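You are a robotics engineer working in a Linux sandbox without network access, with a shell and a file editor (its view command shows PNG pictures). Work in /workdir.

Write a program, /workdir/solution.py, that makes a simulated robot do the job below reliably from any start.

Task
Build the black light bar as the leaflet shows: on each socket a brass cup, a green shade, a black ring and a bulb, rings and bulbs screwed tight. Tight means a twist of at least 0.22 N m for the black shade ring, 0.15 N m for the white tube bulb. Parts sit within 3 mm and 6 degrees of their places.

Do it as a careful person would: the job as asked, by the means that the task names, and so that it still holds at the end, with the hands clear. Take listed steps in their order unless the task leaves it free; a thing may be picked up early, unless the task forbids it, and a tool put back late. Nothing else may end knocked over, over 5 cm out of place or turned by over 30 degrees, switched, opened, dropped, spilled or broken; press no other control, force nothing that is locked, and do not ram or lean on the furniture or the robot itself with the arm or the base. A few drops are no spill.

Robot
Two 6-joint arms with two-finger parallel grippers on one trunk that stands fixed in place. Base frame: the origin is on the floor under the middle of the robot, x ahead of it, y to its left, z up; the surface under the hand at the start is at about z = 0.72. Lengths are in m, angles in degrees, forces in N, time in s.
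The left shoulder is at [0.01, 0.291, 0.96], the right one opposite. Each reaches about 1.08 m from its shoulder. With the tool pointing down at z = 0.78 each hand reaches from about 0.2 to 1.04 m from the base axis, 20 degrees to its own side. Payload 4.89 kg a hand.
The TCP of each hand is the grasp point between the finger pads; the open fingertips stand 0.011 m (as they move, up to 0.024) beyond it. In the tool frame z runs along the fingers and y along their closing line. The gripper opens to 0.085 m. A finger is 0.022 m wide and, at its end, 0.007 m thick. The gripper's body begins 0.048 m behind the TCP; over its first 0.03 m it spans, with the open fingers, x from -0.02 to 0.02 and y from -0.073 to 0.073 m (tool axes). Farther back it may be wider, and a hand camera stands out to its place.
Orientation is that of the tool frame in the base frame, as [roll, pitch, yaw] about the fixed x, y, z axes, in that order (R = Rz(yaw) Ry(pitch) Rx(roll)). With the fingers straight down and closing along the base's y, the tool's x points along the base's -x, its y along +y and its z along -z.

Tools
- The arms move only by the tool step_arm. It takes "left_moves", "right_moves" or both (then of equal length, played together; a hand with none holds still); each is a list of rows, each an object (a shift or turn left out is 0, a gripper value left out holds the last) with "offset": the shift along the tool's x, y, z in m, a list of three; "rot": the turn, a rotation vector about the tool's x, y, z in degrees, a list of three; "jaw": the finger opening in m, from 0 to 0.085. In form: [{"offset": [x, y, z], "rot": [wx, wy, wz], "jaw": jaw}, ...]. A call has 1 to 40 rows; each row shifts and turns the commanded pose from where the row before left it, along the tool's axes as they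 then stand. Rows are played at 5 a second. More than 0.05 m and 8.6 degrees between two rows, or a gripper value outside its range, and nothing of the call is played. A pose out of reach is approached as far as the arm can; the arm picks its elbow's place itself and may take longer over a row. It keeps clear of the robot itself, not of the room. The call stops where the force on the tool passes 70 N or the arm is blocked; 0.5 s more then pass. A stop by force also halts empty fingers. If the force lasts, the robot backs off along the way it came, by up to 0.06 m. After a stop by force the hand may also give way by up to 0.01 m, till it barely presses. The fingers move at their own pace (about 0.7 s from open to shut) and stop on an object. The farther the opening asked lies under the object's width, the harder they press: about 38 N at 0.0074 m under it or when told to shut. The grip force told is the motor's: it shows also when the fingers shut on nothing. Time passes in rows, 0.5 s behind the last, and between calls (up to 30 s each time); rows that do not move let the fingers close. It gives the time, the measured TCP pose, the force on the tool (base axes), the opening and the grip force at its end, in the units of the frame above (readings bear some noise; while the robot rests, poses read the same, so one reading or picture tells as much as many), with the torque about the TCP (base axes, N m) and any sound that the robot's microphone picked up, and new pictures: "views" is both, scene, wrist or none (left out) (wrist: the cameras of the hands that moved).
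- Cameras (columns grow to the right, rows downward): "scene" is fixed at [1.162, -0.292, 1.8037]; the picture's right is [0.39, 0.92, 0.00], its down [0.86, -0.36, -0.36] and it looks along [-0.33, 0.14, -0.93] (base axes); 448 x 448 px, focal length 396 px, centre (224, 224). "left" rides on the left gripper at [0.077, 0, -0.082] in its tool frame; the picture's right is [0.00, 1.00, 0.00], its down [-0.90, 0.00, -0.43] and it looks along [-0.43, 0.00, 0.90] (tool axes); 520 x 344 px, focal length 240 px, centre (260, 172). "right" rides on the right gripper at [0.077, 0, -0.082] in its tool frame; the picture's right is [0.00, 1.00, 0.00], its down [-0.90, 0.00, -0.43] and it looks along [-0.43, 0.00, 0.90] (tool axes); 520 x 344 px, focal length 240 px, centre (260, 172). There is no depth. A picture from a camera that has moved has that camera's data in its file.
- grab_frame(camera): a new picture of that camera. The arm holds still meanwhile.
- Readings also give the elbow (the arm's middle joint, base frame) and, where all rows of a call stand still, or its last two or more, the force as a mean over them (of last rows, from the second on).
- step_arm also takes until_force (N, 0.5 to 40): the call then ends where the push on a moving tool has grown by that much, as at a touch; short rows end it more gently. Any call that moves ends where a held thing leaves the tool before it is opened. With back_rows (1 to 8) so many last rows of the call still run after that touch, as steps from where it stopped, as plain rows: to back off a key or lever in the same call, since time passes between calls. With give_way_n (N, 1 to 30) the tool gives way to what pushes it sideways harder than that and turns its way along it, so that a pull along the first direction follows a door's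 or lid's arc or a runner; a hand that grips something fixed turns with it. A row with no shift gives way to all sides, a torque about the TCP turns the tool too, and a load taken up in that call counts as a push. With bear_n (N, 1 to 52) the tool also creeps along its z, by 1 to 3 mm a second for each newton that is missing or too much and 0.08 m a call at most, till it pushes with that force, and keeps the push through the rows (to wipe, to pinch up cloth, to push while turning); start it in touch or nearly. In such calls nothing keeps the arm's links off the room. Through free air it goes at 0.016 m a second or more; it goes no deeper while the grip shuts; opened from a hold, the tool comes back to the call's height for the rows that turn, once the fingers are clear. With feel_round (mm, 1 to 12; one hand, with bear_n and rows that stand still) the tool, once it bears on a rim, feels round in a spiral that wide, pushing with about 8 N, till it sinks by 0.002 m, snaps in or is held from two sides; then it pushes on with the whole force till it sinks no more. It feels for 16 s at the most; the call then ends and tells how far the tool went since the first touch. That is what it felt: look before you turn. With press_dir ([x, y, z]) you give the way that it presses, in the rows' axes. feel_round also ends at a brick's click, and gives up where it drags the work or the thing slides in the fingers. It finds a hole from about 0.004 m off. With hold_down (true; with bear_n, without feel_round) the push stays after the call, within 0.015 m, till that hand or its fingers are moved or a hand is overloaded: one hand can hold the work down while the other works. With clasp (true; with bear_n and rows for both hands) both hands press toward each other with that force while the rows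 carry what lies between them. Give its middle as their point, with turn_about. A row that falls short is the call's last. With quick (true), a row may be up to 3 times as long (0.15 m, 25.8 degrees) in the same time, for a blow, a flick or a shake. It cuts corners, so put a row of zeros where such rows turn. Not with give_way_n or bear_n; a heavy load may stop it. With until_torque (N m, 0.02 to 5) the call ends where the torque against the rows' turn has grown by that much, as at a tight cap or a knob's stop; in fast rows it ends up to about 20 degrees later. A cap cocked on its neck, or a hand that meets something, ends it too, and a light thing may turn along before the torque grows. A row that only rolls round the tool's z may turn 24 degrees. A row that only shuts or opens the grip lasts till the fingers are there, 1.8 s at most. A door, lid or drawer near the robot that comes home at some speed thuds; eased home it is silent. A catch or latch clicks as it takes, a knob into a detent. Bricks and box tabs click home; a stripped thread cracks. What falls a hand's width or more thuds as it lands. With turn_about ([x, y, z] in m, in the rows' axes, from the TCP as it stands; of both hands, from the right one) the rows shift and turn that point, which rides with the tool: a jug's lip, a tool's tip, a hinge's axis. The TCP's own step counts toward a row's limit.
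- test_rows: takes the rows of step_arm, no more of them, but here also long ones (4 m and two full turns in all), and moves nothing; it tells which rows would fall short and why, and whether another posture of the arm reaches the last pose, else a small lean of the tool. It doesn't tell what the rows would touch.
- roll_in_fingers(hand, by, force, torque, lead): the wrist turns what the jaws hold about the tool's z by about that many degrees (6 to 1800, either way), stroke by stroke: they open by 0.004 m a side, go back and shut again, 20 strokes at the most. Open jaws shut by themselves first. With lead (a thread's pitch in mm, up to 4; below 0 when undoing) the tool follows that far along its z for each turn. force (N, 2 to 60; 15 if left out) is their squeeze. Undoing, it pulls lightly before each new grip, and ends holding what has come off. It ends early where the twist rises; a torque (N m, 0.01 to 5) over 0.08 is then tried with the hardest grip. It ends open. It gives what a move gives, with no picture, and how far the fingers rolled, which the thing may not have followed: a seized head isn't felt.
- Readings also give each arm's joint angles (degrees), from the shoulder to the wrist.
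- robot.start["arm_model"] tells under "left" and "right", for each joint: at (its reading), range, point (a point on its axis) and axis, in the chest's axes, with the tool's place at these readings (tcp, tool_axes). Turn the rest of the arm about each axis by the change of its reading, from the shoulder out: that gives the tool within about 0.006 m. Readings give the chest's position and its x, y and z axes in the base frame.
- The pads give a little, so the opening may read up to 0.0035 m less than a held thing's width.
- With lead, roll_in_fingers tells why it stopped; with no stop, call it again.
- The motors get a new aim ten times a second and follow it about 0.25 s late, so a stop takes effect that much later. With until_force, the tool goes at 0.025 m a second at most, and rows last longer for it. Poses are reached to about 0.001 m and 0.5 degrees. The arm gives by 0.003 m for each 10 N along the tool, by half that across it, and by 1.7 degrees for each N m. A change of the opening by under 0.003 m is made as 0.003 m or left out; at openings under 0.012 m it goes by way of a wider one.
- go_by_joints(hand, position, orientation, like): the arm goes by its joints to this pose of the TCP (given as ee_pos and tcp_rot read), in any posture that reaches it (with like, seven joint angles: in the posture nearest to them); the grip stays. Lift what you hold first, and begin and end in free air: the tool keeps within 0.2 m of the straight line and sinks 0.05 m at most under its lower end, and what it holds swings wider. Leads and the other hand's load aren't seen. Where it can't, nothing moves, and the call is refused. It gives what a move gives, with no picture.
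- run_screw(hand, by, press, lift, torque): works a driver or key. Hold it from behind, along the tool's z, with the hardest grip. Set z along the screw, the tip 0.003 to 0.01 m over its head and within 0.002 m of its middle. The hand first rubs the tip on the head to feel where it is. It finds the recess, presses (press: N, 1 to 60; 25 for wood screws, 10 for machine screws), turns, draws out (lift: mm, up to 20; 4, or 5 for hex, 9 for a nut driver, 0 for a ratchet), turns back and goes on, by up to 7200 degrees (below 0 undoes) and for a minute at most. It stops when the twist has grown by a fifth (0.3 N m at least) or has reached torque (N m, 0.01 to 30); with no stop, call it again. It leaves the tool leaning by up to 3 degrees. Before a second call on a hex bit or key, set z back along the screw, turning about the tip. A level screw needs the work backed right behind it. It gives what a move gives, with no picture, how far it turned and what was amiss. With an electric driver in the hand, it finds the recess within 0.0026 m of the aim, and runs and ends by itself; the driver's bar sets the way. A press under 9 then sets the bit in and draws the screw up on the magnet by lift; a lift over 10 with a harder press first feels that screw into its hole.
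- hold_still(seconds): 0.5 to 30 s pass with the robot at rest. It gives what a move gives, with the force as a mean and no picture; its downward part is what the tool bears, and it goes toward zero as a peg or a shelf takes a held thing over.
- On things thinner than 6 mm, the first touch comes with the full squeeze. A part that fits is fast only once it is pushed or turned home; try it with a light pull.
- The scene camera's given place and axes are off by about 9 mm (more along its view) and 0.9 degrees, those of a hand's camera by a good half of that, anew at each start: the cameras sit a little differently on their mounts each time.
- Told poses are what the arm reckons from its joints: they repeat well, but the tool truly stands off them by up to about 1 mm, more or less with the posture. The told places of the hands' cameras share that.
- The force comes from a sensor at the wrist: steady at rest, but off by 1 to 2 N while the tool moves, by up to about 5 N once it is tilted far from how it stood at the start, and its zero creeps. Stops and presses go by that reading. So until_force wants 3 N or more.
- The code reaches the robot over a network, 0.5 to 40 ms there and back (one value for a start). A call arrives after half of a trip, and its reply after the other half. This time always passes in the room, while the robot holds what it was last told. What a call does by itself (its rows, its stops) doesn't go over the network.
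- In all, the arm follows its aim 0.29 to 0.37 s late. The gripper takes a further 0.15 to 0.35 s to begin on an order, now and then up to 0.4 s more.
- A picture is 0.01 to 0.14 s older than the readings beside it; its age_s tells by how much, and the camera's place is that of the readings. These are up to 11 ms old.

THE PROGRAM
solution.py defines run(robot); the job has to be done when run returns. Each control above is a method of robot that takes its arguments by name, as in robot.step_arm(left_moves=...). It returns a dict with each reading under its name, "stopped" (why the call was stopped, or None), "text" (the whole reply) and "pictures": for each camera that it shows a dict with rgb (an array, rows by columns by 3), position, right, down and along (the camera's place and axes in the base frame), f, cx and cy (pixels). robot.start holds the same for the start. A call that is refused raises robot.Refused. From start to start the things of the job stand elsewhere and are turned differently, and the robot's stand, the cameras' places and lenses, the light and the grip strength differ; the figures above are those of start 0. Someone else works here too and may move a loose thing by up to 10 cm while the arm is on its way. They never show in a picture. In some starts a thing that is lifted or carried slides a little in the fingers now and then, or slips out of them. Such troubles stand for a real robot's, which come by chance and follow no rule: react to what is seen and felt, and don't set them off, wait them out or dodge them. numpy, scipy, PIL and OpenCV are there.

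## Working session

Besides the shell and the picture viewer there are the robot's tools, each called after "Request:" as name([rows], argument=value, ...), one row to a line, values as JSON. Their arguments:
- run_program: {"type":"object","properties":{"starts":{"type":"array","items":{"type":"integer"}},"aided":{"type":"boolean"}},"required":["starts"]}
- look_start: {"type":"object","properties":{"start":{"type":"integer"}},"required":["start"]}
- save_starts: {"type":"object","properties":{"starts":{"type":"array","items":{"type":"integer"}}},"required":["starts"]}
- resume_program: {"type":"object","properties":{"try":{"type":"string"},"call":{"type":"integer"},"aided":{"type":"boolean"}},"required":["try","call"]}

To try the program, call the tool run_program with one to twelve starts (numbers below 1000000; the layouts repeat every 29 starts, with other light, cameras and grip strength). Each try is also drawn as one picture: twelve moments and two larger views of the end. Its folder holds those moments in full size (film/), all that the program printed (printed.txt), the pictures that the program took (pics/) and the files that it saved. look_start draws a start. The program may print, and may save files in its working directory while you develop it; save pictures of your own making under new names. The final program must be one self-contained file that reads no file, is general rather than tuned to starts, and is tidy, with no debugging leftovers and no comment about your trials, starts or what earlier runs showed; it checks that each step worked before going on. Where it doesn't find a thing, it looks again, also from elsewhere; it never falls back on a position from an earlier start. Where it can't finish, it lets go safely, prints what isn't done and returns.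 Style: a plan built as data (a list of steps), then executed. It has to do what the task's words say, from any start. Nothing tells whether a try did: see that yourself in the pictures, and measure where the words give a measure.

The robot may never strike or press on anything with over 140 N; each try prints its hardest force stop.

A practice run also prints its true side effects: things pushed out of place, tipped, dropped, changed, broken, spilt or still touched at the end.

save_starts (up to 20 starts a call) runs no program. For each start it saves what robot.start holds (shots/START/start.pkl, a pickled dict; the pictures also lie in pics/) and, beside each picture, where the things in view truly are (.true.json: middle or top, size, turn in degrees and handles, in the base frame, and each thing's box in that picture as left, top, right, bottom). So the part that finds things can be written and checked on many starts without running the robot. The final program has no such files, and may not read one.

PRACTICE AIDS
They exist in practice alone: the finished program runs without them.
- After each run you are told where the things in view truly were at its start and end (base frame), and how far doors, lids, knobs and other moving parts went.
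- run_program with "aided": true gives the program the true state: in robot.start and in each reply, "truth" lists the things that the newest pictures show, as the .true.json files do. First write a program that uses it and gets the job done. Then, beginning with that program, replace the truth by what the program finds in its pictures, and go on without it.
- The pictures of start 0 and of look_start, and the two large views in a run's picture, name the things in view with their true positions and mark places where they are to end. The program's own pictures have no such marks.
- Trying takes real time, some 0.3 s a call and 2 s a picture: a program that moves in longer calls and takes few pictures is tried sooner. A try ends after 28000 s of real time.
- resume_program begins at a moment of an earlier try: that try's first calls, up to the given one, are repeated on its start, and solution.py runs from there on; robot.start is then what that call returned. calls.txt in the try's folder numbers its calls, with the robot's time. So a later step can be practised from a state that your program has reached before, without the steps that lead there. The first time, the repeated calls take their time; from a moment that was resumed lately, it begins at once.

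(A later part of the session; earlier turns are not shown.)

```bash
cd /workdir && cat src/d_vision.py src/e_hand.py
```

```text
# -------------------------------------------------------------------------- vision

@dataclass(eq=False)
class Mount:
    """How a camera truly sits, in the frame in which it is told to sit."""
    pose: np.ndarray

    @property
    def middle(self):
        return np.zeros(3)


class Match(NamedTuple):
    """Edge points of a thing, in its own frame, and the lines in a picture on which they were seen."""
    view: "View"
    thing: Thing
    points: np.ndarray
    pixels: np.ndarray
    normals: np.ndarray
    weights: np.ndarray

    def misses(self):
        return ((self.view.pixels(place(self.thing.pose, self.points)) - self.pixels) * self.normals).sum(1)


class View:
    """A picture, the camera that took it, and balls round the parts of the robot that may be in the way."""

    def __init__(self, picture, mount, shields):
        self.told = frame(np.stack([picture[name] for name in ("right", "down", "along")], 1), picture["position"])
        self.mount, self.shields = mount, shields
        self.focal, self.centre = picture["f"], np.array([picture["cx"], picture["cy"]]) - 0.5
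        self.rgb = cv2.GaussianBlur(np.asarray(picture["rgb"], np.float32), (0, 0), 0.6)

    @property
    def pose(self):
        return self.told @ self.mount.pose

    @property
    def eye(self):
        return self.pose[:3, 3]

    def pixels(self, points):
        seen = local(self.pose, points)
        return seen[..., :2] / np.maximum(seen[..., 2:], 1e-3) * self.focal + self.centre

    def scale(self, point):
        """Pixels to the metre at a point."""
        return self.focal / max(local(self.pose, point)[2], 0.03)

    def sample(self, image, pixels):
        return cv2.remap(image, pixels.astype(np.float32), None, cv2.INTER_LINEAR, borderMode=cv2.BORDER_REPLICATE)

    def frames(self, pixels):
        return ((pixels > 2) & (pixels < np.array(self.rgb.shape[1::-1]) - 3)).all(-1)

    def shows(self, points, things, margin=-0.0004):
        """Which points are in the picture and hidden neither by the robot nor by one of the things."""
        free = self.frames(self.pixels(points))
        away = np.linalg.norm(points - self.eye, axis=1)
        rays = (points - self.eye) / away[:, None]
        for centres, radii, solid in [(*self.shields, None)] + [(t.middle[None], KINDS[t.kind].size, t) for t in things]:
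            along = rays @ (centres - self.eye).T
            beside = ((centres - self.eye) ** 2).sum(1) - along ** 2
            if solid is None:
                free &= ~((beside < radii ** 2) & (along > 0) & (along < away[:, None])).any(1)
                continue
            crossing = np.flatnonzero(free & (beside[:, 0] < (radii + margin) ** 2) & (along[:, 0] - radii < away))
            depths = np.minimum(along[crossing] + np.linspace(-radii, radii, 90), away[crossing, None] - 0.002)
            free[crossing] = solid.distance(self.eye + depths[..., None] * rays[crossing, None]).min(1) > margin
        return free

    def edges(self, thing, things):
        edges = thing.edges(self.eye)
        return edges.only(self.shows(edges.points, {thing, *things}))

    def match(self, thing, things, reach):
        """Seek each visible edge point of a thing this many pixels to either side of where it should be."""
        points, runs, outs, cues = self.edges(thing, things)
        if not len(points):
            return Match(self, thing, points, np.zeros((0, 2)), np.zeros((0, 2)), np.zeros(0))
        pixels = self.pixels(points)
        normals = unit(self.pixels(points + 1e-4 * runs) - pixels)[:, ::-1] * (1, -1)
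        normals *= np.sign(((self.pixels(points + 1e-4 * outs) - pixels) * normals).sum(1))[:, None]
        offsets = np.arange(-reach - 1.5, reach + 1.6, 0.5)
        across = pixels[:, None] + offsets[:, None] * normals[:, None]
        profile = sum(self.sample(self.rgb, across + side * normals[:, None, ::-1] * (1, -1)) for side in (-1, 0, 1)) / 3
        step = (profile[:, :-4] - profile[:, 4:]) / (profile.mean((1, 2), keepdims=True) + 12)
        step = np.where(cues.any(1)[:, None], np.einsum("nmc,nc->nm", step, cues), np.abs(step).mean(2))
        before, here, after, offsets = step[:, :-2], step[:, 1:-1], step[:, 2:], offsets[3:-3]
        peaks = np.where((here >= before) & (here > after), here, 0)
        best = np.arange(len(points)), (np.tanh(peaks / 0.4) * np.exp(-(offsets / reach) ** 2 / 2)).argmax(1)
        fine = (before - after)[best] / np.minimum(4 * (before + after - 2 * here)[best], -1e-6)
        found = pixels + (offsets[best[1]] + np.clip(fine, -0.25, 0.25))[:, None] * normals
        weights = np.clip((peaks[best] - 0.03) / 0.12, 0, 1)
        return Match(self, thing, local(thing.pose, points), found, normals, weights)

    def agreement(self, thing, things, least=0.25):
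        """The share of a thing's visible edges that the picture bears out; lower where less than the least share shows."""
        match = self.match(thing, things, 2)
        slack = max(0.8, 0.0009 * self.scale(thing.middle))
        borne = np.minimum(2 * match.weights, 1) * np.exp(-(match.misses() / slack) ** 2 / 2)
        return float(borne.sum() / max(len(borne), least * len(thing.edges(self.eye).points)))

    def search(self, kind, rests, spots, count):
        """The poses, each a resting pose shifted to one of the spots, at which a thing's edges stand out most."""
        sort = KINDS[kind]
        spots = spots[self.frames(self.pixels(spots + place(rests[0], sort.middle * Z)))]
        if not len(spots):
            return []
        span = np.linalg.norm(self.eye - (spots.mean(0) + TABLE * Z))
        logs = np.log(cv2.GaussianBlur(self.rgb, (0, 0), max(0.3, 0.3 * sort.grid * self.focal / span)) + 12)
        tiles = np.unique(np.floor((spots - spots.min(0)) / (0.2 * span)), axis=0, return_inverse=True)[1].ravel()
        scores = np.zeros((len(spots), len(rests)))
        for tile, (index, rest) in product(range(tiles.max() + 1), enumerate(rests)):
            group = spots[tiles == tile]
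            thing = Thing(kind, shift(group.mean(0)) @ rest)
            edges = thing.edges(self.eye)
            edges = edges.only(np.linspace(0, len(edges.points) - 1, 48).astype(int))
            inner, outer = (self.pixels(edges.points + side * sort.grid * edges.outs + (group - group.mean(0))[:, None])
                            for side in (-0.8, 0.8))
            step = self.sample(logs, inner) - self.sample(logs, outer)
            step = np.where(edges.cues.any(1), np.einsum("snc,nc->sn", step, edges.cues), np.abs(step.sum(2)) / 5)
            scores[tiles == tile, index] = (np.tanh(step / 0.2) * self.frames(outer)).mean(1)
        poses, best = [], scores.max(1)
        while len(poses) < count and best.max() > 0.1:
            spot = best.argmax()
            poses.append(shift(spots[spot]) @ rests[scores[spot].argmax()])
            best[np.linalg.norm(spots - spots[spot], axis=1) < 0.5 * sort.size] = 0
        return poses


class Freedom(NamedTuple):
    """How far something may be off: along and about three axes, in metres and degrees."""
    shifts: tuple
    turns: tuple
    axes: np.ndarray = np.eye(3)


ON_TABLE = Freedom((0.02, 0.02, 0.0001), (0.03, 0.03, 15))
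ROUGHLY = Freedom((0.02, 0.02, 0.02), (0.03, 0.03, 15))
IN_BLOCK = Freedom((0.003, 0.003, 0.0001), (1, 1, 0.1))
ON_SOCKET = Freedom((0.002, 0.002, 0.01), (4, 4, 0.1))
ANYHOW = Freedom((0.01, 0.01, 0.01), (15, 15, 15))
HAND_CAMERA = Freedom((0.006, 0.006, 0.006), (0.6, 0.6, 0.6))
SCENE_CAMERA = Freedom((0.01, 0.01, 0.02), (1.0, 1.0, 1.0))


class Fit:
    """Moves things and camera mounts, within their freedom, until they agree with the edges in pictures."""

    def __init__(self, freedoms):
        self.freedoms = freedoms
        self.slots = {body: slice(6 * index, 6 * index + 6) for index, body in enumerate(freedoms)}
        self.starts = {body: (body.pose, body.middle) for body in freedoms}
        self.spread = np.concatenate([np.r_[f.shifts, np.radians(f.turns)] for f in freedoms.values()])
        self.state = np.zeros(len(self.spread))

    def slopes(self, match):
        """How the misses of a match change with the state."""
        view, thing = match.view, match.thing
        points = place(thing.pose, match.points)
        seen = local(view.pose, points)
        pull = np.c_[match.normals, -(match.normals * seen[:, :2]).sum(1) / seen[:, 2]] * view.focal / seen[:, 2:]
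        slopes = np.zeros((len(points), len(self.state)))
        for body, arms, pulls in ((view.mount, seen, -pull), (thing, points - thing.middle, pull @ view.pose[:3, :3].T)):
            if body in self.slots:
                axes = self.freedoms[body].axes
                slopes[:, self.slots[body]] = np.c_[pulls @ axes, np.cross(arms, pulls) @ axes]
        return slopes * self.spread

    def solve(self, matches, slack):
        """Settle on these matches; one that misses by much more than slack pixels counts for little."""
        for _ in range(4):
            stiffness, load = np.eye(len(self.state)), -self.state
            for match in matches:
                misses, slopes = match.misses(), self.slopes(match)
                weighted = slopes.T * match.weights / (1 + (misses / slack) ** 2)
                stiffness, load = stiffness + weighted @ slopes, load - weighted @ misses
            self.state = self.state + np.linalg.solve(stiffness, load)
            for body, (pose, middle) in self.starts.items():
                offset, spin = (self.state * self.spread)[self.slots[body]].reshape(2, 3) @ self.freedoms[body].axes.T
                body.pose = shift(offset) @ about(middle, frame(Rotation.from_rotvec(spin).as_matrix())) @ pose

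    def run(self, pairs, things, reach):
        """Match and solve in turn on pairs of a view and a thing, from this reach in metres down to a pixel or two."""
        for share in (1.0, 0.6, 0.3, 0.15, 0.0):
            reaches = [max(2.0, np.ceil(share * reach * view.scale(thing.middle))) for view, thing in pairs]
            matches = [view.match(thing, things, pixels) for (view, thing), pixels in zip(pairs, reaches)]
            self.solve(matches, max(reaches) / 4)


def patch(centre, half, step):
    """A square grid of spots on the floor plan."""
    axes = [np.arange(middle - reach, middle + reach + 1e-9, step) for middle, reach in zip(centre[:2], np.broadcast_to(half, 2))]
    return np.stack(np.meshgrid(*axes, [0.0]), -1).reshape(-1, 3)


def yawed(kind, rest):
    return turn(Z, np.arange(0.0, 360, KINDS[kind].turn_step)) @ rest


def overlaps(thing, others):
    if thing.kind not in PARTS:
        return any(other.distance(thing.middle) < 0.01 for other in others)
    centres, radii = thing.balls()
    return any((other.distance(centres) - 0.3 * radii).min() < 0 or
               np.linalg.norm(other.middle - thing.middle) < 0.02 for other in others)


def candidates(view, kind, rests, spots, known, count):
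    """Things of a kind that a view may show on these spots, each with its agreement, the likeliest first."""
    found = []
    for pose in view.search(kind, rests, spots, count):
        thing = Thing(kind, pose)
        Fit({thing: ROUGHLY if kind == "leaflet" else ON_TABLE}).run([(view, thing)], known, 1.5 * KINDS[kind].grid)
        if not overlaps(thing, known):
            found.append((view.agreement(thing, known, 0.6), thing))
    return sorted(found, key=lambda pair: -pair[0])


# --------------------------------------------------------------------------- motion

class Rig:
    """The robot's controls and its latest readings."""

    def __init__(self, robot):
        self.robot, self.readings = robot, dict(robot.start)

    def call(self, control, **arguments):
        try:
            reply = getattr(self.robot, control)(**arguments)
        except self.robot.Refused as refusal:
            raise Trouble(f"{control} was refused: {refusal}") from None
        self.readings.update(reply)
        return reply


def eased(length, stride):
    """Shares of a way at which to put rows so that the hand gathers and loses speed gently."""
    times = np.linspace(0, 1, int(1.5 * length / stride + 2.5 * min(length / stride, 1)) + 2)[1:]
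    return times ** 2 * (3 - 2 * times)


def between(start, end, shares):
    spin = Rotation.from_matrix(start[:3, :3].T @ end[:3, :3]).as_rotvec()
    axes = start[:3, :3] @ Rotation.from_rotvec(np.outer(shares, spin)).as_matrix()
    return frame(axes, start[:3, 3] + np.outer(shares, end[:3, 3] - start[:3, 3]))


class Hand:
    """One arm and its gripper: where they are, what they hold, and their moves."""

    STILL = {"offset": [0.0, 0.0, 0.0]}
    TURN_AS_LENGTH = 0.0055   # a degree of turn counts as this much way when rows are spaced

    def __init__(self, rig, room, arm):
        self.rig, self.room, self.arm, self.side = rig, room, arm, arm.side
        self.mount = Mount(np.eye(4))
        self.view = self.camera = None                  # the last view, and the camera's pose in the tool frame
        self.held = self.hold = self.grasp = None       # a part, the tool's pose in its frame, and the grasp

    def reading(self, name):
        return np.array(self.rig.readings[f"{self.side}_{name}"], float)

    @property
    def pose(self):
        return frame(Rotation.from_euler("xyz", self.reading("tcp_rot"), degrees=True).as_matrix(), self.reading("ee_pos"))

    @property
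    def joints(self):
        return self.arm.joints(self.pose)

    @property
    def opening(self):
        return min(float(self.reading("opening")), 0.085)

    def balls(self):
        """Balls round the hand and what it holds, in the tool frame."""
        balls = hand_balls(self.opening)
        if self.held:
            centres, radii = Thing(self.held.kind, np.linalg.inv(self.hold)).balls()
            balls = np.r_[balls, np.c_[centres, radii, np.zeros_like(radii)]]
        return balls

    def play(self, rows, **options):
        """Play rows; returns the last reply, whose stop, if any, is the caller's to judge."""
        for first in range(0, len(rows), 40):
            reply = self.rig.call("step_arm", **{f"{self.side}_moves": rows[first:first + 40]}, **options)
            if reply["stopped"]:
                break
        if self.held:
            self.held.pose = self.pose @ np.linalg.inv(self.hold)
            if "left the tool" in (reply["stopped"] or "") or abs(self.opening - self.grasp.width) > GRIP_SLACK:
                lost, self.held = self.held, None
                raise Trouble(f"the {lost.kind} slipped out of the {self.side} hand")
        return reply

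    def follow(self, poses, **options):
        steps = np.linalg.inv(np.r_[self.pose[None], poses[:-1]]) @ poses
        spins = Rotation.from_matrix(steps[:, :3, :3]).as_rotvec(degrees=True)
        reply = self.play([{"offset": step[:3, 3].tolist(), "rot": spin.tolist()} for step, spin in zip(steps, spins)], **options)
        if reply["stopped"] and not options:
            raise Trouble(f"the {self.side} arm stopped: {reply['stopped']}")
        return reply

    def line(self, goal, stride=0.015):
        """Go straight to a pose through free air."""
        length, turned = gap(self.pose, goal)
        self.follow(between(self.pose, goal, eased(length + turned * self.TURN_AS_LENGTH, stride)))

    def feel(self, goal, force):
        """Go slowly and straight toward a pose; returns whether something was touched on the way."""
        count = int(gap(self.pose, goal)[0] / 0.003) + 1
        return bool(self.follow(between(self.pose, goal, np.arange(1, count + 1) / count), until_force=force)["stopped"])

    def sweep(self, way):
        """Go through joint postures, coming to rest at each."""
        for start, end in zip(way, way[1:]):
            shares = np.linspace(0, 1, 25)
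            tools = self.arm.tool(start + shares[:, None] * (end - start))
            gone = np.r_[0, np.cumsum([max(length, turned * self.TURN_AS_LENGTH) for length, turned in map(gap, tools, tools[1:])])]
            if gone[-1] > 1e-4:
                shares = np.interp(eased(gone[-1], 0.028 if self.held else 0.04) * gone[-1], gone, shares)
                self.follow(self.arm.tool(start + shares[:, None] * (end - start)))

    def travel(self, goal):
        """Go to a pose by a way that is clear of everything."""
        self.sweep(self.room.route(self.arm, self.joints, self.arm.joints(goal), self.balls(), (self.held,)))
        length, turned = gap(self.pose, goal)
        if length > 0.01 or turned > 3:
            raise Trouble(f"the {self.side} arm fell short by {length * 1000:.0f} mm and {turned:.0f} degrees")

    def park(self):
        if np.abs(self.joints - Arm.PARKED).max() > 2:
            self.travel(self.arm.tool(Arm.PARKED))

    def set_jaw(self, opening):
        if abs(opening - self.opening) > 0.001:
            self.play([{"jaw": float(np.clip(opening, 0, 0.085))}] + [self.STILL] * 4)

    def grip(self, thing, grasp):
        """Shut the fingers firmly on a part and make sure that it is between them."""
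        self.set_jaw(grasp.width - 0.014)
        if abs(self.opening - grasp.width) > GRIP_SLACK:
            found = self.opening
            self.set_jaw(grasp.opening)
            raise Trouble(f"the fingers found {found * 1000:.0f} mm where the {thing.kind} should be")
        off_centre = local(self.pose, place(thing.pose, grasp.pose[:3, 3]))[1]
        thing.pose = shift(-off_centre * self.pose[:3, 1]) @ thing.pose
        self.held, self.hold, self.grasp = thing, np.linalg.inv(thing.pose) @ self.pose, grasp

    def release(self, opening):
        self.held = None
        self.set_jaw(opening)

    def shields(self, tool):
        balls = hand_balls(self.opening)
        balls = balls[balls[:, 0] < 0.04]
        return place(tool, balls[:, :3]), balls[:, 3] + 0.0015

    def look(self):
        picture = self.play([self.STILL] * 2, views="wrist")["pictures"][self.side]
        self.view = View(picture, self.mount, self.shields(self.pose))
        self.camera = np.linalg.inv(self.pose) @ self.view.told
        return self.view

    def sight(self, tool):
        """The geometry of the view that the camera would have with the tool at this pose."""
        view = copy(self.view)
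        view.told, view.shields = tool @ self.camera, self.shields(tool)
        return view

    def back_off(self):
        """Rise from wherever the fingers are to where they are over everything on the table."""
        poses = shift(np.arange(0.005, 0.17, 0.005)[:, None] * way_out(self.pose)) @ self.pose
        poses = poses[(poses[:, 2, 3] < TABLE + 0.2) & np.logical_and.accumulate(self.arm.in_range(self.arm.joints(poses)))]
        if len(poses):
            self.line(poses[-1], 0.008)


def make_way(hands, worker):
    """Only one arm is over the table at a time."""
    for hand in hands:
        if hand is not worker:
            hand.park()
```

```bash
cd /workdir && cat src/f_survey.py
```

```text
# ---------------------------------------------------------------- finding the things

LIKELY, SEEN, GOOD = 0.36, 0.48, 0.62       # agreements: worth a closer look, there, and well fitted
WORK_AREA = (0.7, 0.0), (0.45, 0.8)         # middle and half size of the floor plan that the arms can reach


def find_bar(view, centre, half):
    """The bar is where three sockets stand in a row. Returns its agreement and the bar as it appears."""
    spots = patch(centre, half, KINDS["socket"].grid)
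    sockets = [thing.pose[:3, 3] for _, thing in candidates(view, "socket", [STANDING], spots, [], 14)]
    found = []
    for a, b in combinations(sockets, 2):
        steps = np.linalg.norm(b - a) / (SOCKETS[1] - SOCKETS[0])
        for middle in [(a + b) / 2] if abs(steps - 2) < 0.15 else [a, b] if abs(steps - 1) < 0.08 else []:
            bar = Thing("bar", shift(middle) @ turn(Z, np.degrees(np.arctan2(*(b - a)[1::-1]))))
            Fit({bar: ROUGHLY}).run([(view, bar)], [], 0.006)
            found.append((view.agreement(bar, [], 0.8), bar))
    return max(found, key=lambda pair: pair[0], default=(0.0, None))


def find_more(view, kind, rests, spots, known, count):
    """Up to count things of a kind that a view shows and that are not known yet, each with its agreement."""
    for thing in known:
        spots = spots[thing.distance(spots + place(rests[0], KINDS[kind].middle * Z)) > 0.008]
    found = candidates(view, kind, rests, spots, known, 2 * count + 4)
    if kind == "bulb":
        for block, hole in product([thing for thing in known if thing.kind == "block"], BLOCK_HOLES):
            bulb = Thing(kind, block.pose @ shift((hole, 0, 0.004)))
            Fit({bulb: IN_BLOCK}).run([(view, bulb)], known, 0.005)
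            found.append((view.agreement(bulb, known, 0.6), bulb))
    kept = []
    for agreement, thing in sorted(found, key=lambda pair: -pair[0]):
        if len(kept) < count and not overlaps(thing, [other for _, other in kept]):
            kept.append((agreement, thing))
    return kept


def usual_rests(kind):
    """The poses in which a thing is laid out on the table."""
    if kind in ("block", "leaflet"):
        return yawed(kind, STANDING)
    return yawed(kind, lying(kind)) if kind == "bulb" else [STANDING]


class TableMap:
    """Where the views show bare table, on a grid that runs along and across the bar. The scene view comes first."""

    STEP = 0.01

    def __init__(self, views, bar, things):
        self.pose = bar.pose
        self.along, self.across = np.arange(-80, 81) * self.STEP, np.arange(-70, 71) * self.STEP
        self.points = place(self.pose, np.stack(np.meshgrid(self.along, self.across, [0.0], indexing="ij"), -1)[:, :, 0])
        maps, sample = [], bar.distance(self.points) < 0.12
        for view in views:
            seen = view.shows(self.points.reshape(-1, 3), things, 0.008).reshape(sample.shape)
            colour = np.log(view.sample(cv2.GaussianBlur(view.rgb, (0, 0), 1.0), view.pixels(self.points)) + 8)
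            if (seen & sample).sum() > 100:
                colour -= np.median(colour[seen & sample], axis=0)
                light = colour.mean(-1)
                tint = np.linalg.norm(colour - light[..., None], axis=-1)
                maps.append((seen, seen & (tint < 0.11) & (np.abs(light) < 0.8)))
                sample = maps[0][1]
        self.seen, self.bare = np.any(maps, axis=0)
        near = np.abs(self.along) < 0.45
        self.sides = [self.edge(self.across, [(s[near].T, b[near].T) for s, b in maps], way, 0.25) for way in (-1, 1)]
        self.within = (self.across > self.sides[0][0] + 0.025) & (self.across < self.sides[1][0] - 0.025)
        self.ends = [self.edge(self.along, [(s[:, self.within], b[:, self.within]) for s, b in maps], way, 0.12)
                     for way in (-1, 1)]

    def edge(self, places, maps, way, share):
        """How far the table goes one way, and whether it was seen to end there; the hand cameras are believed first."""
        farthest = 0.0
        for seen, bare in maps[::-1]:
            order = np.flatnonzero((places * way > 0) & (seen.sum(1) >= 18))[::way]
            beyond = bare[order].sum(1) < share * seen[order].sum(1)
            for index in range(3, len(order) - 2):
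                if beyond[index:index + 8].all() and not beyond[index - 1] and abs(order[index] - order[index - 1]) == 1:
                    return places[order[index]] - way * self.STEP / 2, True
            farthest = max([farthest, *np.abs(places[order])])
        return way * farthest, False

    def spots(self, step, inset):
        """Spots on the floor plan that lie this far inside the table's edges."""
        low, high = np.array([(end[0], side[0]) for end, side in zip(self.ends, self.sides)])
        return place(self.pose, patch((low + high) / 2, (high - low) / 2 - inset, step)) * (1, 1, 0)

    def open_spots(self, step):
        """Spots on the table where a part could be, which leaves out the middle of any clutter."""
        spots = self.spots(step, 0.012)
        clutter = cv2.blur((self.seen & ~self.bare).astype(np.float32), (13, 13))
        cells = np.rint((local(self.pose, spots)[:, :2] - (self.along[0], self.across[0])) / self.STEP).astype(int)
        return spots[clutter[tuple(np.clip(cells, 0, np.array(clutter.shape) - 1).T)] < 0.62]

    def bounds(self, things):
        """Places to keep out of: a wall where the table ends, and whatever else stands on it beyond the job."""
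        def beyond(way, start, height):
            return Box((0.5, 2.0, height), self.pose @ shift((way * (start + 0.5), 0, 0)))

        boxes = []
        unknown = (self.seen & ~self.bare)[:, self.within].sum(1) >= 5
        unknown |= self.seen[:, self.within].mean(1) < 0.3
        for way, (end, ends) in zip((-1, 1), self.ends):
            job = max(way * local(self.pose, thing.middle)[0] + min(KINDS[thing.kind].size, 0.06) for thing in things)
            clear = min(way * self.along[unknown & (way * self.along > job + 0.02)], default=0.8) - 0.015
            if ends:
                boxes.append(beyond(way, way * end + 0.033, 2.0))
            if not ends or clear < way * end - 0.06:
                boxes += [beyond(way, clear, 0.1), beyond(way, clear + 0.17, 0.3)]
        return boxes


class Eyes:
    """Finds the things and keeps the room's record of them true."""

    def __init__(self, rig, room, hands):
        self.rig, self.room, self.hands = rig, room, hands
        self.mount = Mount(np.eye(4))
        self.views, self.table, self.phantoms = [], None, []

    def overview(self):
        """The scene camera's view, with both arms parked."""
        for hand in self.hands:
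            hand.park()
        picture = self.rig.call("grab_frame", camera="scene")["pictures"]["scene"]
        balls = [hand.arm.balls(hand.joints, hand.balls())[:2] for hand in self.hands]
        return View(picture, self.mount, [np.concatenate(column) for column in zip(*balls)])

    def survey(self):
        """Find the bar, the furniture of the job and the parts, as exactly as uncalibrated cameras allow."""
        self.views = [self.overview()] + [hand.look() for hand in self.hands]
        things = self.room.things = []
        sightings = (find_bar(view, *WORK_AREA) for view in self.views)
        things += islice((bar for agreement, bar in sightings if agreement > SEEN), 1)
        if not things:
            raise Trouble("the bar is nowhere to be seen")
        self.find_furniture("leaflet", patch(*WORK_AREA, KINDS["leaflet"].grid))
        self.settle()
        self.table = TableMap(self.views, self.room.bar, things)
        self.find_furniture("block", self.table.spots(KINDS["block"].grid, 0.03))
        self.complete(self.views[0], LIKELY)
        self.settle()
        self.map_table()

    def find_furniture(self, kind, spots):
        things = self.room.things
        sightings = (pair for view in self.views for pair in find_more(view, kind, usual_rests(kind), spots, things, 1))
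        things += list(islice((thing for agreement, thing in sightings if agreement > SEEN + 0.05), 1))
        if not self.room.all(kind):
            raise Trouble(f"the {kind} is nowhere to be seen")

    def settle(self, bar=None):
        """Correct the scene camera so that all that it shows stands on the table, and the bar where it is known to be."""
        view, things = self.views[0], self.room.things
        matches = [view.match(thing, things, 2) for thing in things]
        for thing in things:
            if thing.kind not in PARTS:
                thing.pose = shift((TABLE - thing.pose[2, 3]) * Z) @ thing.pose
        freedoms = {self.mount: SCENE_CAMERA, **{thing: ON_TABLE._replace(shifts=(1, 1, 1e-4)) for thing in things}}
        if bar is not None:
            del freedoms[self.room.bar]
            self.room.bar.pose = bar
        fit = Fit(freedoms)
        for slack in (30, 5, 1):
            fit.solve(matches, slack)

    def map_table(self):
        self.table = TableMap(self.views, self.room.bar, self.room.things)
        self.room.bounds = self.table.bounds(self.room.things)
        self.room.spots = self.table.spots(0.02, 0.075)

    def calibrate(self, planner):
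        """Learn how the hand cameras sit by looking at the sockets from several sides; then correct the scene camera."""
        bar = Thing("bar", self.room.bar.pose)
        matches = []
        for hand in self.hands:
            seen = []
            for tool in planner.calibration_views(hand):
                hand.travel(tool)
                view = hand.look()
                agreement, apparent = find_bar(view, bar.middle, 0.23)
                if agreement > SEEN and np.linalg.norm((apparent.middle - bar.middle)[:2]) < 0.07:
                    apparent.pose = apparent.pose @ turn(Z, 180 * (apparent.pose[:3, 0] @ bar.pose[:3, 0] < 0))
                    seen.append(view.match(apparent, [], 2)._replace(thing=bar))
            hand.park()
            if len(seen) < 4:
                raise Trouble(f"the {hand.side} camera saw too little of the sockets")
            matches += seen
        fit = Fit({bar: ON_TABLE._replace(shifts=(1, 1, 1e-4)), **{hand.mount: HAND_CAMERA for hand in self.hands}})
        for slack in (30, 5, 1):
            fit.solve(matches, slack)
        fit.run([(match.view, bar) for match in matches], [], 0.003)
        if np.median([match.view.agreement(bar, []) for match in matches]) < SEEN:
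            raise Trouble("the views of the sockets don't agree")
        self.settle(bar.pose)
        self.map_table()

    def missing(self):
        return [kind for kind in ("shade", "bulb", "cup", "ring") if len(self.room.all(kind)) < len(SOCKETS)]

    def complete(self, view, least, fallen=False, near=None):
        """Add the missing parts that this view shows."""
        things = self.room.things
        for kind in self.missing():
            spots = self.table.open_spots(KINDS[kind].grid)
            if near is not None:
                spots = spots[np.linalg.norm(spots[:, :2] - near[:2], axis=1) < 0.2]
            count = len(SOCKETS) - len(self.room.all(kind))
            found = find_more(view, kind, usual_rests(kind), spots, things, count + len(self.phantoms))
            if fallen and kind in ("cup", "ring"):
                found += find_more(view, kind, yawed(kind, lying(kind))[:180 // KINDS[kind].turn_step], spots, things, count)
            for agreement, thing in sorted(found, key=lambda pair: -pair[0]):
                fooled = view.mount is self.mount and any(np.linalg.norm(thing.middle - p) < 0.02 for p in self.phantoms)
                if agreement > least and kind in self.missing() and not fooled and not overlaps(thing, things):
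                    things.append(thing)

    def refit(self, view, thing, least):
        """Bring a thing on the table to where a view shows it, if that is near where it was."""
        others, before = [other for other in self.room.things if other is not thing], thing.pose
        in_block = thing.kind == "bulb" and thing.axis[2] > 0.8
        Fit({thing: IN_BLOCK._replace(shifts=(0.01, 0.01, 1e-4)) if in_block else ON_TABLE}).run([(view, thing)], others, 0.006)
        best = view.agreement(thing, others), thing
        if best[0] < GOOD:
            rests = turn(Z, [0.0] if thing.axis[2] > 0.8 else [0.0, -12, 12]) @ shift(-thing.middle * (1, 1, 0)) @ thing.pose
            found = candidates(view, thing.kind, rests, patch(thing.middle, 0.02, 0.002), others, 2)
            best = max([best] + found, key=lambda pair: pair[0])
        thing.pose = best[1].pose if best[0] > least else before
        return best[0] > least

    def in_sight(self, view, thing):
        return len(view.edges(thing, self.room.things).points) > 0.5 * len(thing.edges(view.eye).points)

    def look_round(self, hand, target):
        """Take a close look at a part and its neighbours; those that have gone are sought near by."""
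        view, things = hand.look(), self.room.things
        near = [thing for thing in things if thing.socket is None and thing.kind in (*PARTS, "block")
                and thing.distance(target.middle) < 0.1 and (thing is target or self.in_sight(view, thing))]
        for thing in near:
            if not self.refit(view, thing, SEEN if thing is target else 0.2) and thing.kind in PARTS:
                things.remove(thing)
                self.phantoms.append(thing.middle)
        if any(thing not in things for thing in near):
            self.complete(view, GOOD, near=target.middle)
            if self.missing():
                raise Trouble(f"a {self.missing()[0]} is no longer where it was")

    def take_stock(self, planner):
        """Look the whole table over; parts that the scene camera doesn't show are sought with the hand cameras."""
        view = self.overview()
        self.refit_bar(view)
        for thing in [thing for thing in self.room.things if thing.socket is None and thing.kind in PARTS]:
            if self.in_sight(view, thing) and not self.refit(view, thing, LIKELY):
                self.room.things.remove(thing)
        self.complete(view, SEEN + 0.1, fallen=True)
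        self.seek(planner)
        self.complete(view, LIKELY, fallen=True)
        if self.missing():
            raise Trouble(f"a {self.missing()[0]} is nowhere to be seen")

    def seek(self, planner):
        for spot in sorted(self.table.spots(0.2, 0.1), key=lambda spot: np.linalg.norm(spot - self.room.bar.middle)):
            vantage = planner.vantage(self.hands, spot + TABLE * Z) if self.missing() else None
            if vantage:
                hand, tool = vantage
                make_way(self.hands, hand)
                hand.travel(tool)
                self.complete(hand.look(), SEEN + 0.1, fallen=True, near=spot)

    def refit_bar(self, view):
        """Bring the bar, with what is on it, to where a view shows it; returns the agreement."""
        bar, things = self.room.bar, self.room.things
        before = bar.pose
        Fit({bar: Freedom((0.005, 0.005, 1e-4), (0.03, 0.03, 0.5))}).run([(view, bar)], things, 0.004)
        agreement, after, bar.pose = view.agreement(bar, things, 0.05), bar.pose, before
        if agreement > LIKELY:
            self.room.move_bar(after)
        return agreement

    def refit_hold(self, view, hand):
        """See how the part sits in the fingers; returns the agreement."""
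        thing, others = hand.held, [other for other in self.room.things if other is not hand.held]
        best = 0.0, thing.pose
        for slide, reach in ((0.002, 0.003), (0.008, 0.008), (0.015, 0.015)):
            if best[0] < GOOD:
                thing.pose = hand.pose @ np.linalg.inv(hand.hold)
                tilt = 1000 * slide
                freedom = Freedom((slide, 0.0005, slide), (tilt if thing.kind == "shade" else 0.7, tilt, 0.7), hand.pose[:3, :3])
                Fit({thing: freedom}).run([(view, thing)], others, reach)
                best = max(best, (view.agreement(thing, others) - 5 * slide, thing.pose), key=lambda pair: pair[0])
        if best[0] > LIKELY:
            hand.hold = np.linalg.inv(best[1]) @ hand.pose
        thing.pose = hand.pose @ np.linalg.inv(hand.hold)
        return best[0]

    def seating(self, view, thing):
        """For a part on a socket: its agreement, the height of its foot over the table, and its tilt."""
        seen = Thing(thing.kind, thing.pose)
        others = [other for other in self.room.things if other is not thing]
        Fit({seen: ON_SOCKET}).run([(view, seen)], others, 0.005)
        return view.agreement(seen, others), seen.pose[2, 3] - TABLE, angle(seen.axis, Z)
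```

```bash
cd /workdir && cat src/g_job.py hooks/dev.py build.py
```

```text
# -------------------------------------------------------------------------- the job

class Job:
    """The steps of the job. Each checks its own result, raises Trouble if it isn't right, and may be tried again."""

    def __init__(self, robot):
        start = robot.start
        arms = [Arm(side, np.add(start["arm_model"][side]["point"][0], start["chest position"])) for side in ("left", "right")]
        self.rig, self.room = Rig(robot), Room(arms)
        self.hands = [Hand(self.rig, self.room, arm) for arm in arms]
        self.eyes, self.planner = Eyes(self.rig, self.room, self.hands), Planner(self.room)
        self.calibrated = False

    def hand_of(self, arm):
        """The hand of an arm, the other arm having made way for it."""
        hand = self.hands[self.room.arms.index(arm)]
        make_way(self.hands, hand)
        return hand

    def clear_view(self):
        parked = Arm.PARKED
        for hand in self.hands:
            rise = hand.arm.tool(parked)[2, 3] - hand.pose[2, 3]
            hand.line(shift(max(rise, 0) * Z) @ hand.pose)
            hand.sweep([hand.joints, parked])

    def survey(self):
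        self.eyes.survey()

    def calibrate(self):
        self.eyes.calibrate(self.planner)
        self.calibrated = True
        if self.eyes.missing():
            self.eyes.take_stock(self.planner)

    def make_room(self):
        """Move the parts that would be out of reach behind the shades."""
        for _ in range(2 * len(SOCKETS)):
            move = self.planner.early_move()
            if not move:
                return
            self.carry(move)

    def fit(self, kind, socket):
        for _ in range(8):
            if self.room.on(socket, kind):
                return
            self.carry(self.planner.next_move(kind, socket))
        raise Trouble(f"no {kind} got to its socket")

    def carry(self, move):
        """Make one carry, unless a close look at the part shows that it has to be planned anew."""
        hand, before = self.hand_of(move.arm), move.thing.pose
        hand.set_jaw(move.grasp.opening)
        hand.travel(table_tracks(move.pick[None])[0, -1])
        self.eyes.look_round(hand, move.thing)
        move = move.thing in self.room.things and gap(before, move.thing.pose)[0] < 0.015 and self.planner.kept(move, before)
        if move:
            self.take(hand, move)
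            if move.socket is None:
                self.put_down(hand, move.drop)
            else:
                self.put_on(hand, move.socket, move.drop)

    def take(self, hand, move):
        pick, _, near, hover = table_tracks(move.pick[None])[0]
        hand.line(near)
        if hand.feel(pick, 7):
            if gap(hand.pose, pick)[0] > 0.003:
                raise Trouble(f"the fingers met something on the way down to the {move.thing.kind}")
            hand.line(shift(0.001 * way_out(pick)) @ hand.pose)
        hand.grip(move.thing, move.grasp)
        hand.line(hover, 0.01)

    def put_down(self, hand, drop):
        """Lay the held part on the table."""
        thing = hand.held
        drop, near, _, hover = table_tracks(drop[None])[0]
        hand.travel(hover)
        hand.line(near, 0.01)
        hand.feel(shift(-0.003 * Z) @ drop, 5)
        hand.release(hand.grasp.opening)
        thing.pose = resting(thing)
        hand.line(hover, 0.01)

    def put_on(self, hand, socket, drop):
        """Set the held part on a socket, let go, and see that it sits there."""
        thing, part = hand.held, PARTS[hand.held.kind]
        for _ in range(3):
            hand.travel(self.planner.socket_view(hand, socket_tracks(thing.kind, drop[None])[0, -1], socket))
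            view = hand.look()
            self.eyes.refit_hold(view, hand)
            if self.eyes.refit_bar(view) < LIKELY:
                raise Trouble("the socket is not where it was")
            cost, drop = self.planner.set_on(hand.arm, thing, hand.hold, socket, like=drop)
            if not np.isfinite(cost):
                raise Trouble(f"the {thing.kind} has shifted too far in the fingers")
            hover = socket_tracks(thing.kind, drop[None])[0, -1]
            hand.travel(hover)
            if self.insert(hand, drop):
                break
            hand.line(shift((hover[2, 3] - hand.pose[2, 3]) * Z) @ hand.pose, 0.008)
        else:
            raise Trouble(f"the {thing.kind} doesn't go onto its socket")
        hand.release(release_opening(thing.kind))
        thing.pose, thing.socket = self.room.seat(socket, part.set_down), socket
        hand.line(hover, 0.008)
        self.check_seat(hand, thing, part.set_down)

    def insert(self, hand, drop):
        """Lower the held part, feeling for the opening if it meets the rim; returns whether it went in."""
        depth = SOCKET_TOP - PARTS[hand.held.kind].set_down
        hand.line(shift((depth + 0.006) * Z) @ drop, 0.005)
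        hand.feel(shift(-0.002 * Z) @ drop, 6)
        if hand.pose[2, 3] - drop[2, 3] > 0.003:
            hand.play([Hand.STILL] * 5, bear_n=8, feel_round=5, press_dir=(-hand.pose[2, :3]).tolist())
        return hand.pose[2, 3] - drop[2, 3] < depth - 0.006

    def check_seat(self, hand, thing, height):
        agreement, found, tilt = self.eyes.seating(hand.look(), thing)

    def tighten(self, kind, socket):
        """Screw a part down until the twist rises, and make sure that it went all the way."""
        thing, part = self.room.on(socket, kind), PARTS[kind]
        arm, tool = self.planner.over_socket(thing, self.room.arms)
        hand = self.hand_of(arm)
        hand.set_jaw(part.width + 0.01)
        hand.travel(shift(0.035 * Z) @ tool)
        self.eyes.refit_bar(hand.look())
        _, tool = self.planner.over_socket(thing, [arm])
        hand.line(shift(0.025 * Z) @ tool, 0.008)
        if hand.feel(tool, 7):
            raise Trouble(f"the fingers met something on the way down to the {kind}")
        reply = self.rig.call("roll_in_fingers", hand=hand.side, by=1260, force=18, torque=part.twist, lead=part.pitch)
        thing.pose = self.room.seat(socket, part.home)
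        hand.line(shift(0.044 * Z) @ hand.pose, 0.008)
        self.check_seat(hand, thing, part.home)

    def withdraw(self):
        for hand in self.hands:
            hand.park()

    def let_go(self):
        """After trouble: get the fingers clear, and lay down what they hold."""
        for hand in self.hands:
            if not hand.held:
                hand.set_jaw(min(hand.opening + 0.004, 0.085))
            hand.back_off()
            if hand.held:
                self.eyes.refit_hold(hand.look(), hand)
                self.put_down(hand, self.planner.set_down(hand.arm, hand.held, hand.grasp._replace(pose=hand.hold)))

    def recover(self):
        self.let_go()
        if self.calibrated:
            self.eyes.take_stock(self.planner)


def resting(thing):
    """The pose in which a part that is let go just over the table comes to rest."""
    spot = shift(thing.middle * (1, 1, 0))
    if thing.axis[2] > 0.8:
        return spot @ STANDING
    return spot @ turn(Z, np.degrees(np.arctan2(thing.axis[1], thing.axis[0]))) @ lying(thing.kind)


class Step(NamedTuple):
    title: str
    action: object
    arguments: tuple = ()


def build_plan():
    """The leaflet's order: all cups, all shades, the rings, the bulbs."""
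    plan = [Step("move the arms out of the view", Job.clear_view),
            Step("find the bar and the parts", Job.survey),
            Step("calibrate the cameras", Job.calibrate)]
    for kind, part in PARTS.items():
        if kind == "shade":
            plan.append(Step("move the parts that the shades would shut in", Job.make_room))
        for socket in range(len(SOCKETS)):
            plan.append(Step(f"put a {kind} on socket {socket + 1}", Job.fit, (kind, socket)))
            if part.pitch:
                plan.append(Step(f"screw the {kind} on socket {socket + 1} tight", Job.tighten, (kind, socket)))
    return plan + [Step("move the hands clear", Job.withdraw)]


def attempt(job, step, tries=5):
    """Do a step, recovering from trouble between tries; returns whether it is done."""
    for number in range(tries):
        try:
            if number:
                job.recover()
            step.action(job, *step.arguments)
            return True
        except Trouble as trouble:
            print(f"Trouble with '{step.title}': {trouble}.")
    return False


def run(robot):
    job, plan = Job(robot), build_plan()
    for index, step in enumerate(plan):
        if not attempt(job, step):
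            for action in (job.let_go, job.withdraw):
                try:
                    action()
                except Trouble as trouble:
                    print(f"While letting go: {trouble}.")
            print("Not done: " + "; ".join(left.title for left in plan[index:]) + ".")
            return
    print("The light bar is built.")
# development hook: logs to log.txt, pickles views; never part of the final program
import pickle,time,functools,sys
np.set_printoptions(precision=4,suppress=True,linewidth=200)
_LOG=open('log.txt','w');_T0=time.time();_S={'truth':[],'n':0,'job':None,'pic':0}
_NAMES={'brass socket cup':'cup','green enamel shade':'shade','black shade ring':'ring','white tube bulb':'bulb','bulb block':'block','leaflet':'leaflet','black light bar':'bar'}
def log(*a):
    j=_S['job'];print(f"[{_S['n']} {j.rig.readings.get('time_s',0):.0f}s/{time.time()-_T0:.0f}]",*a,file=_LOG,flush=True)
def terr(t):
    c=[x for x in _S['truth'] if _NAMES.get(x['name'])==t.kind]
    if not c: return '-'
    x=min(c,key=lambda x:np.linalg.norm(np.array(x['centre'])-t.middle))
    return f"{np.round((t.middle-x['centre'])*1000,1)} tilt {angle(t.axis,Z):.0f}/{x['tilt']}"
_call=Rig.call
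def call(self,control,**kw):
    r=_call(self,control,**kw);_S['n']+=1
    if r.get('pictures'):
        _S['truth']=r.get('truth',[]);_S['lastpics']=r['pictures']
    if r['stopped'] or control=='roll_in_fingers' or 'sound' in str(r.keys()):
        s=kw.get('hand') or ('left' if 'left_moves' in kw else 'right')
        log('   ',control,{k:v for k,v in kw.items() if not k.endswith('moves') and k!='press_dir'},r['stopped'],r.get(s+'_ee_pos'),r.get(s+'_tcp_rot'),'F',r.get(s+'_wrist_force'),'jaw',r.get(s+'_opening'),{k:v for k,v in r.items() if not k.startswith(('left','right','chest','pictures','text','truth','time_s','stopped'))})
    return r
Rig.call=call
_vinit=View.__init__
def vinit(self,picture,mount,shields):
    _vinit(self,picture,mount,shields);j=_S['job'];self.n=_S['n']
    pickle.dump(dict(picture=picture,mount=mount.pose,shields=shields,truth=_S['truth'],things=[(t.kind,t.pose,t.socket) for t in j.room.things],
        hands=[(h.side,h.pose,h.opening,h.held and j.room.things.index(h.held),h.hold) for h in j.hands]),open(f"view{_S['n']:04d}.pkl",'wb'))
View.__init__=vinit
_jinit=Job.__init__
def jinit(self,robot): _jinit(self,robot);_S['job']=self
Job.__init__=jinit
def wrap(cls,name,after):
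    f=getattr(cls,name)
    @functools.wraps(f)
    def g(*a,**k):
        r=f(*a,**k);after(r,*a,**k);return r
    setattr(cls,name,g)
def _room(r,e,*a):
    for t in e.room.things: log('   ',t.kind,t.middle,f'{e.views[0].agreement(t,e.room.things):.2f}',terr0(t))
    log('   table',e.table.sides,e.table.ends,[(b.pose[1,3].round(3),b.half[2]) for b in e.room.bounds])
    for m in [e.mount]+[h.mount for h in e.hands]: log('   mount',m.pose[:3,3]*1000,Rotation.from_matrix(m.pose[:3,:3]).as_rotvec(degrees=True))
def terr0(t):
    k=_S['truth'];_S['truth']=_S.get('t0',[]);r=terr(t);_S['truth']=k;return r
wrap(Eyes,'overview',lambda r,e:_S.update(t0=_S['truth']))
wrap(Eyes,'survey',_room);wrap(Eyes,'calibrate',_room)
wrap(Eyes,'refit',lambda r,e,v,t,l:log('    refit',t.kind,r,f'{v.agreement(t,e.room.things):.2f}',t.middle,terr(t)))
wrap(Eyes,'refit_bar',lambda r,e,v:log('    bar',f'{r:.2f}',e.room.bar.middle,f'{np.degrees(np.arctan2(*e.room.bar.pose[1::-1,0])):.2f}'))
def _hold(r,e,v,h):
    d=np.linalg.inv(h.hold)@h.grasp.pose;nom=Thing(h.held.kind,h.pose@np.linalg.inv(h.grasp.pose))
    log('    hold',h.held.kind,f'{r:.2f}','slide',(h.held.middle-nom.middle)@h.pose[:3,:3]*1000,f'{angle(h.held.axis,nom.axis):.1f}deg','err',terr(h.held))
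wrap(Eyes,'refit_hold',_hold)
wrap(Eyes,'seating',lambda r,e,v,t:log('    seating',t.kind,np.round(r,4),terr(t)))
wrap(Planner,'next_move',lambda m,*a:log('  move',m.thing.kind,m.thing.middle,m.arm.side,f'cost {m.cost:.1f} pitch {angle(m.pick[:3,2],-Z):.0f} open {m.grasp.opening:.3f} socket',m.socket))
wrap(Planner,'early_move',lambda m,*a:m and log('  early',m.thing.kind,m.thing.middle,m.arm.side,f'cost {m.cost:.1f}',m.drop[:3,3]))
wrap(Hand,'grip',lambda r,h,t,g:log('    grip',h.opening))
wrap(Job,'insert',lambda r,j,h,d:log('    insert',r,(h.pose[:3,3]-d[:3,3])*1000,h.reading('wrist_force')))
_attempt=attempt
def attempt(job,step,tries=5):
    log(step.title);return _attempt(job,step,tries)
_print=print
def print(*a,**k):
    if not k: log('!!!',*a)
    _print(*a,**k)
import glob,sys
src=''.join(open(f).read() for f in sorted(glob.glob('/workdir/src/*.py')))
open('/workdir/prog.py','w').write(src)
if len(sys.argv)>1:
    open('/workdir/solution.py','w').write(src+''.join('\n\n'+open(f).read() for f in sys.argv[1:] if f!='final'))
```

Request:
run_program(starts=[14], aided=true)

```text
start 14: the program ran to its end; ended at 830 s after 223 calls; force stops 0; side effects: none; picture: runs/016_start14/film.png
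truly, at the start (base frame, m): brass socket cup middle [0.685, -0.433, 0.733], turned 81.0 degrees; green enamel shade middle [0.634, -0.272, 0.742], turned 95.0 degrees; brass socket cup middle [0.844, -0.528, 0.733], turned -136.0 degrees; green enamel shade middle [0.657, -0.114, 0.742], turned 101.0 degrees; brass socket cup middle [0.878, -0.41, 0.733], turned 157.0 degrees; green enamel shade middle [0.649, 0.05, 0.742], turned 92.0 degrees; black shade ring middle [0.548, -0.522, 0.728], turned 114.0 degrees; white tube bulb middle [0.552, 0.253, 0.742], turned 97.0 degrees; black shade ring middle [0.77, -0.432, 0.728], turned -103.0 degrees; white tube bulb middle [0.892, 0.191, 0.742], turned 140.0 degrees; black shade ring middle [0.897, -0.19, 0.728], turned -3.0 degrees; white tube bulb middle [0.705, 0.331, 0.742], turned 77.0 degrees; bulb block middle [0.73, 0.19, 0.732], turned 90.0 degrees; leaflet middle [0.438, -0.092, 0.853], turned 94.0 degrees; black light bar middle [0.8, -0.11, 0.757], turned 90.0 degrees
truly, at the end (base frame, m): brass socket cup middle [0.799, -0.26, 0.758], turned 98.0 degrees; green enamel shade middle [0.799, -0.259, 0.793], turned 88.0 degrees; brass socket cup middle [0.799, 0.04, 0.758], turned -20.0 degrees; green enamel shade middle [0.8, 0.04, 0.793], turned 94.0 degrees; green enamel shade middle [0.799, -0.111, 0.793], turned 23.0 degrees; black shade ring middle [0.798, -0.26, 0.782], turned -180.0 degrees; white tube bulb middle [0.552, 0.253, 0.742], turned 97.0 degrees; black shade ring middle [0.799, -0.11, 0.782], turned -108.0 degrees; white tube bulb middle [0.892, 0.191, 0.742], turned 140.0 degrees; black shade ring middle [0.897, -0.19, 0.728], turned -3.0 degrees; white tube bulb middle [0.705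, 0.331, 0.742], turned 77.0 degrees; walnut cup peg middle [0.616, 0.46, 0.759], turned 90.0 degrees; walnut cup peg middle [0.616, 0.515, 0.759], turned 90.0 degrees; walnut cup peg middle [0.664, 0.46, 0.759], turned 90.0 degrees; walnut cup peg middle [0.664, 0.515, 0.759], turned 90.0 degrees; peg block middle [0.64, 0.515, 0.728], turned 90.0 degrees
Trouble with 'put a shade on socket 1': the socket is not where it was.
Trouble with 'put a ring on socket 1': a ring is no longer where it was.
Trouble with 'put a ring on socket 3': no ring can be reached.
Trouble with 'put a ring on socket 3': no ring can be reached.
Trouble with 'put a ring on socket 3': no ring can be reached.
Trouble with 'put a ring on socket 3': no ring can be reached.
Trouble with 'put a ring on socket 3': no ring can be reached.
Not done: put a ring on socket 3; screw the ring on socket 3 tight; put a bulb on socket 1; screw the bulb on socket 1 tight; put a bulb on socket 2; screw the bulb on socket 2 tight; put a bulb on socket 3; screw the bulb on socket 3 tight; move the hands clear.
```

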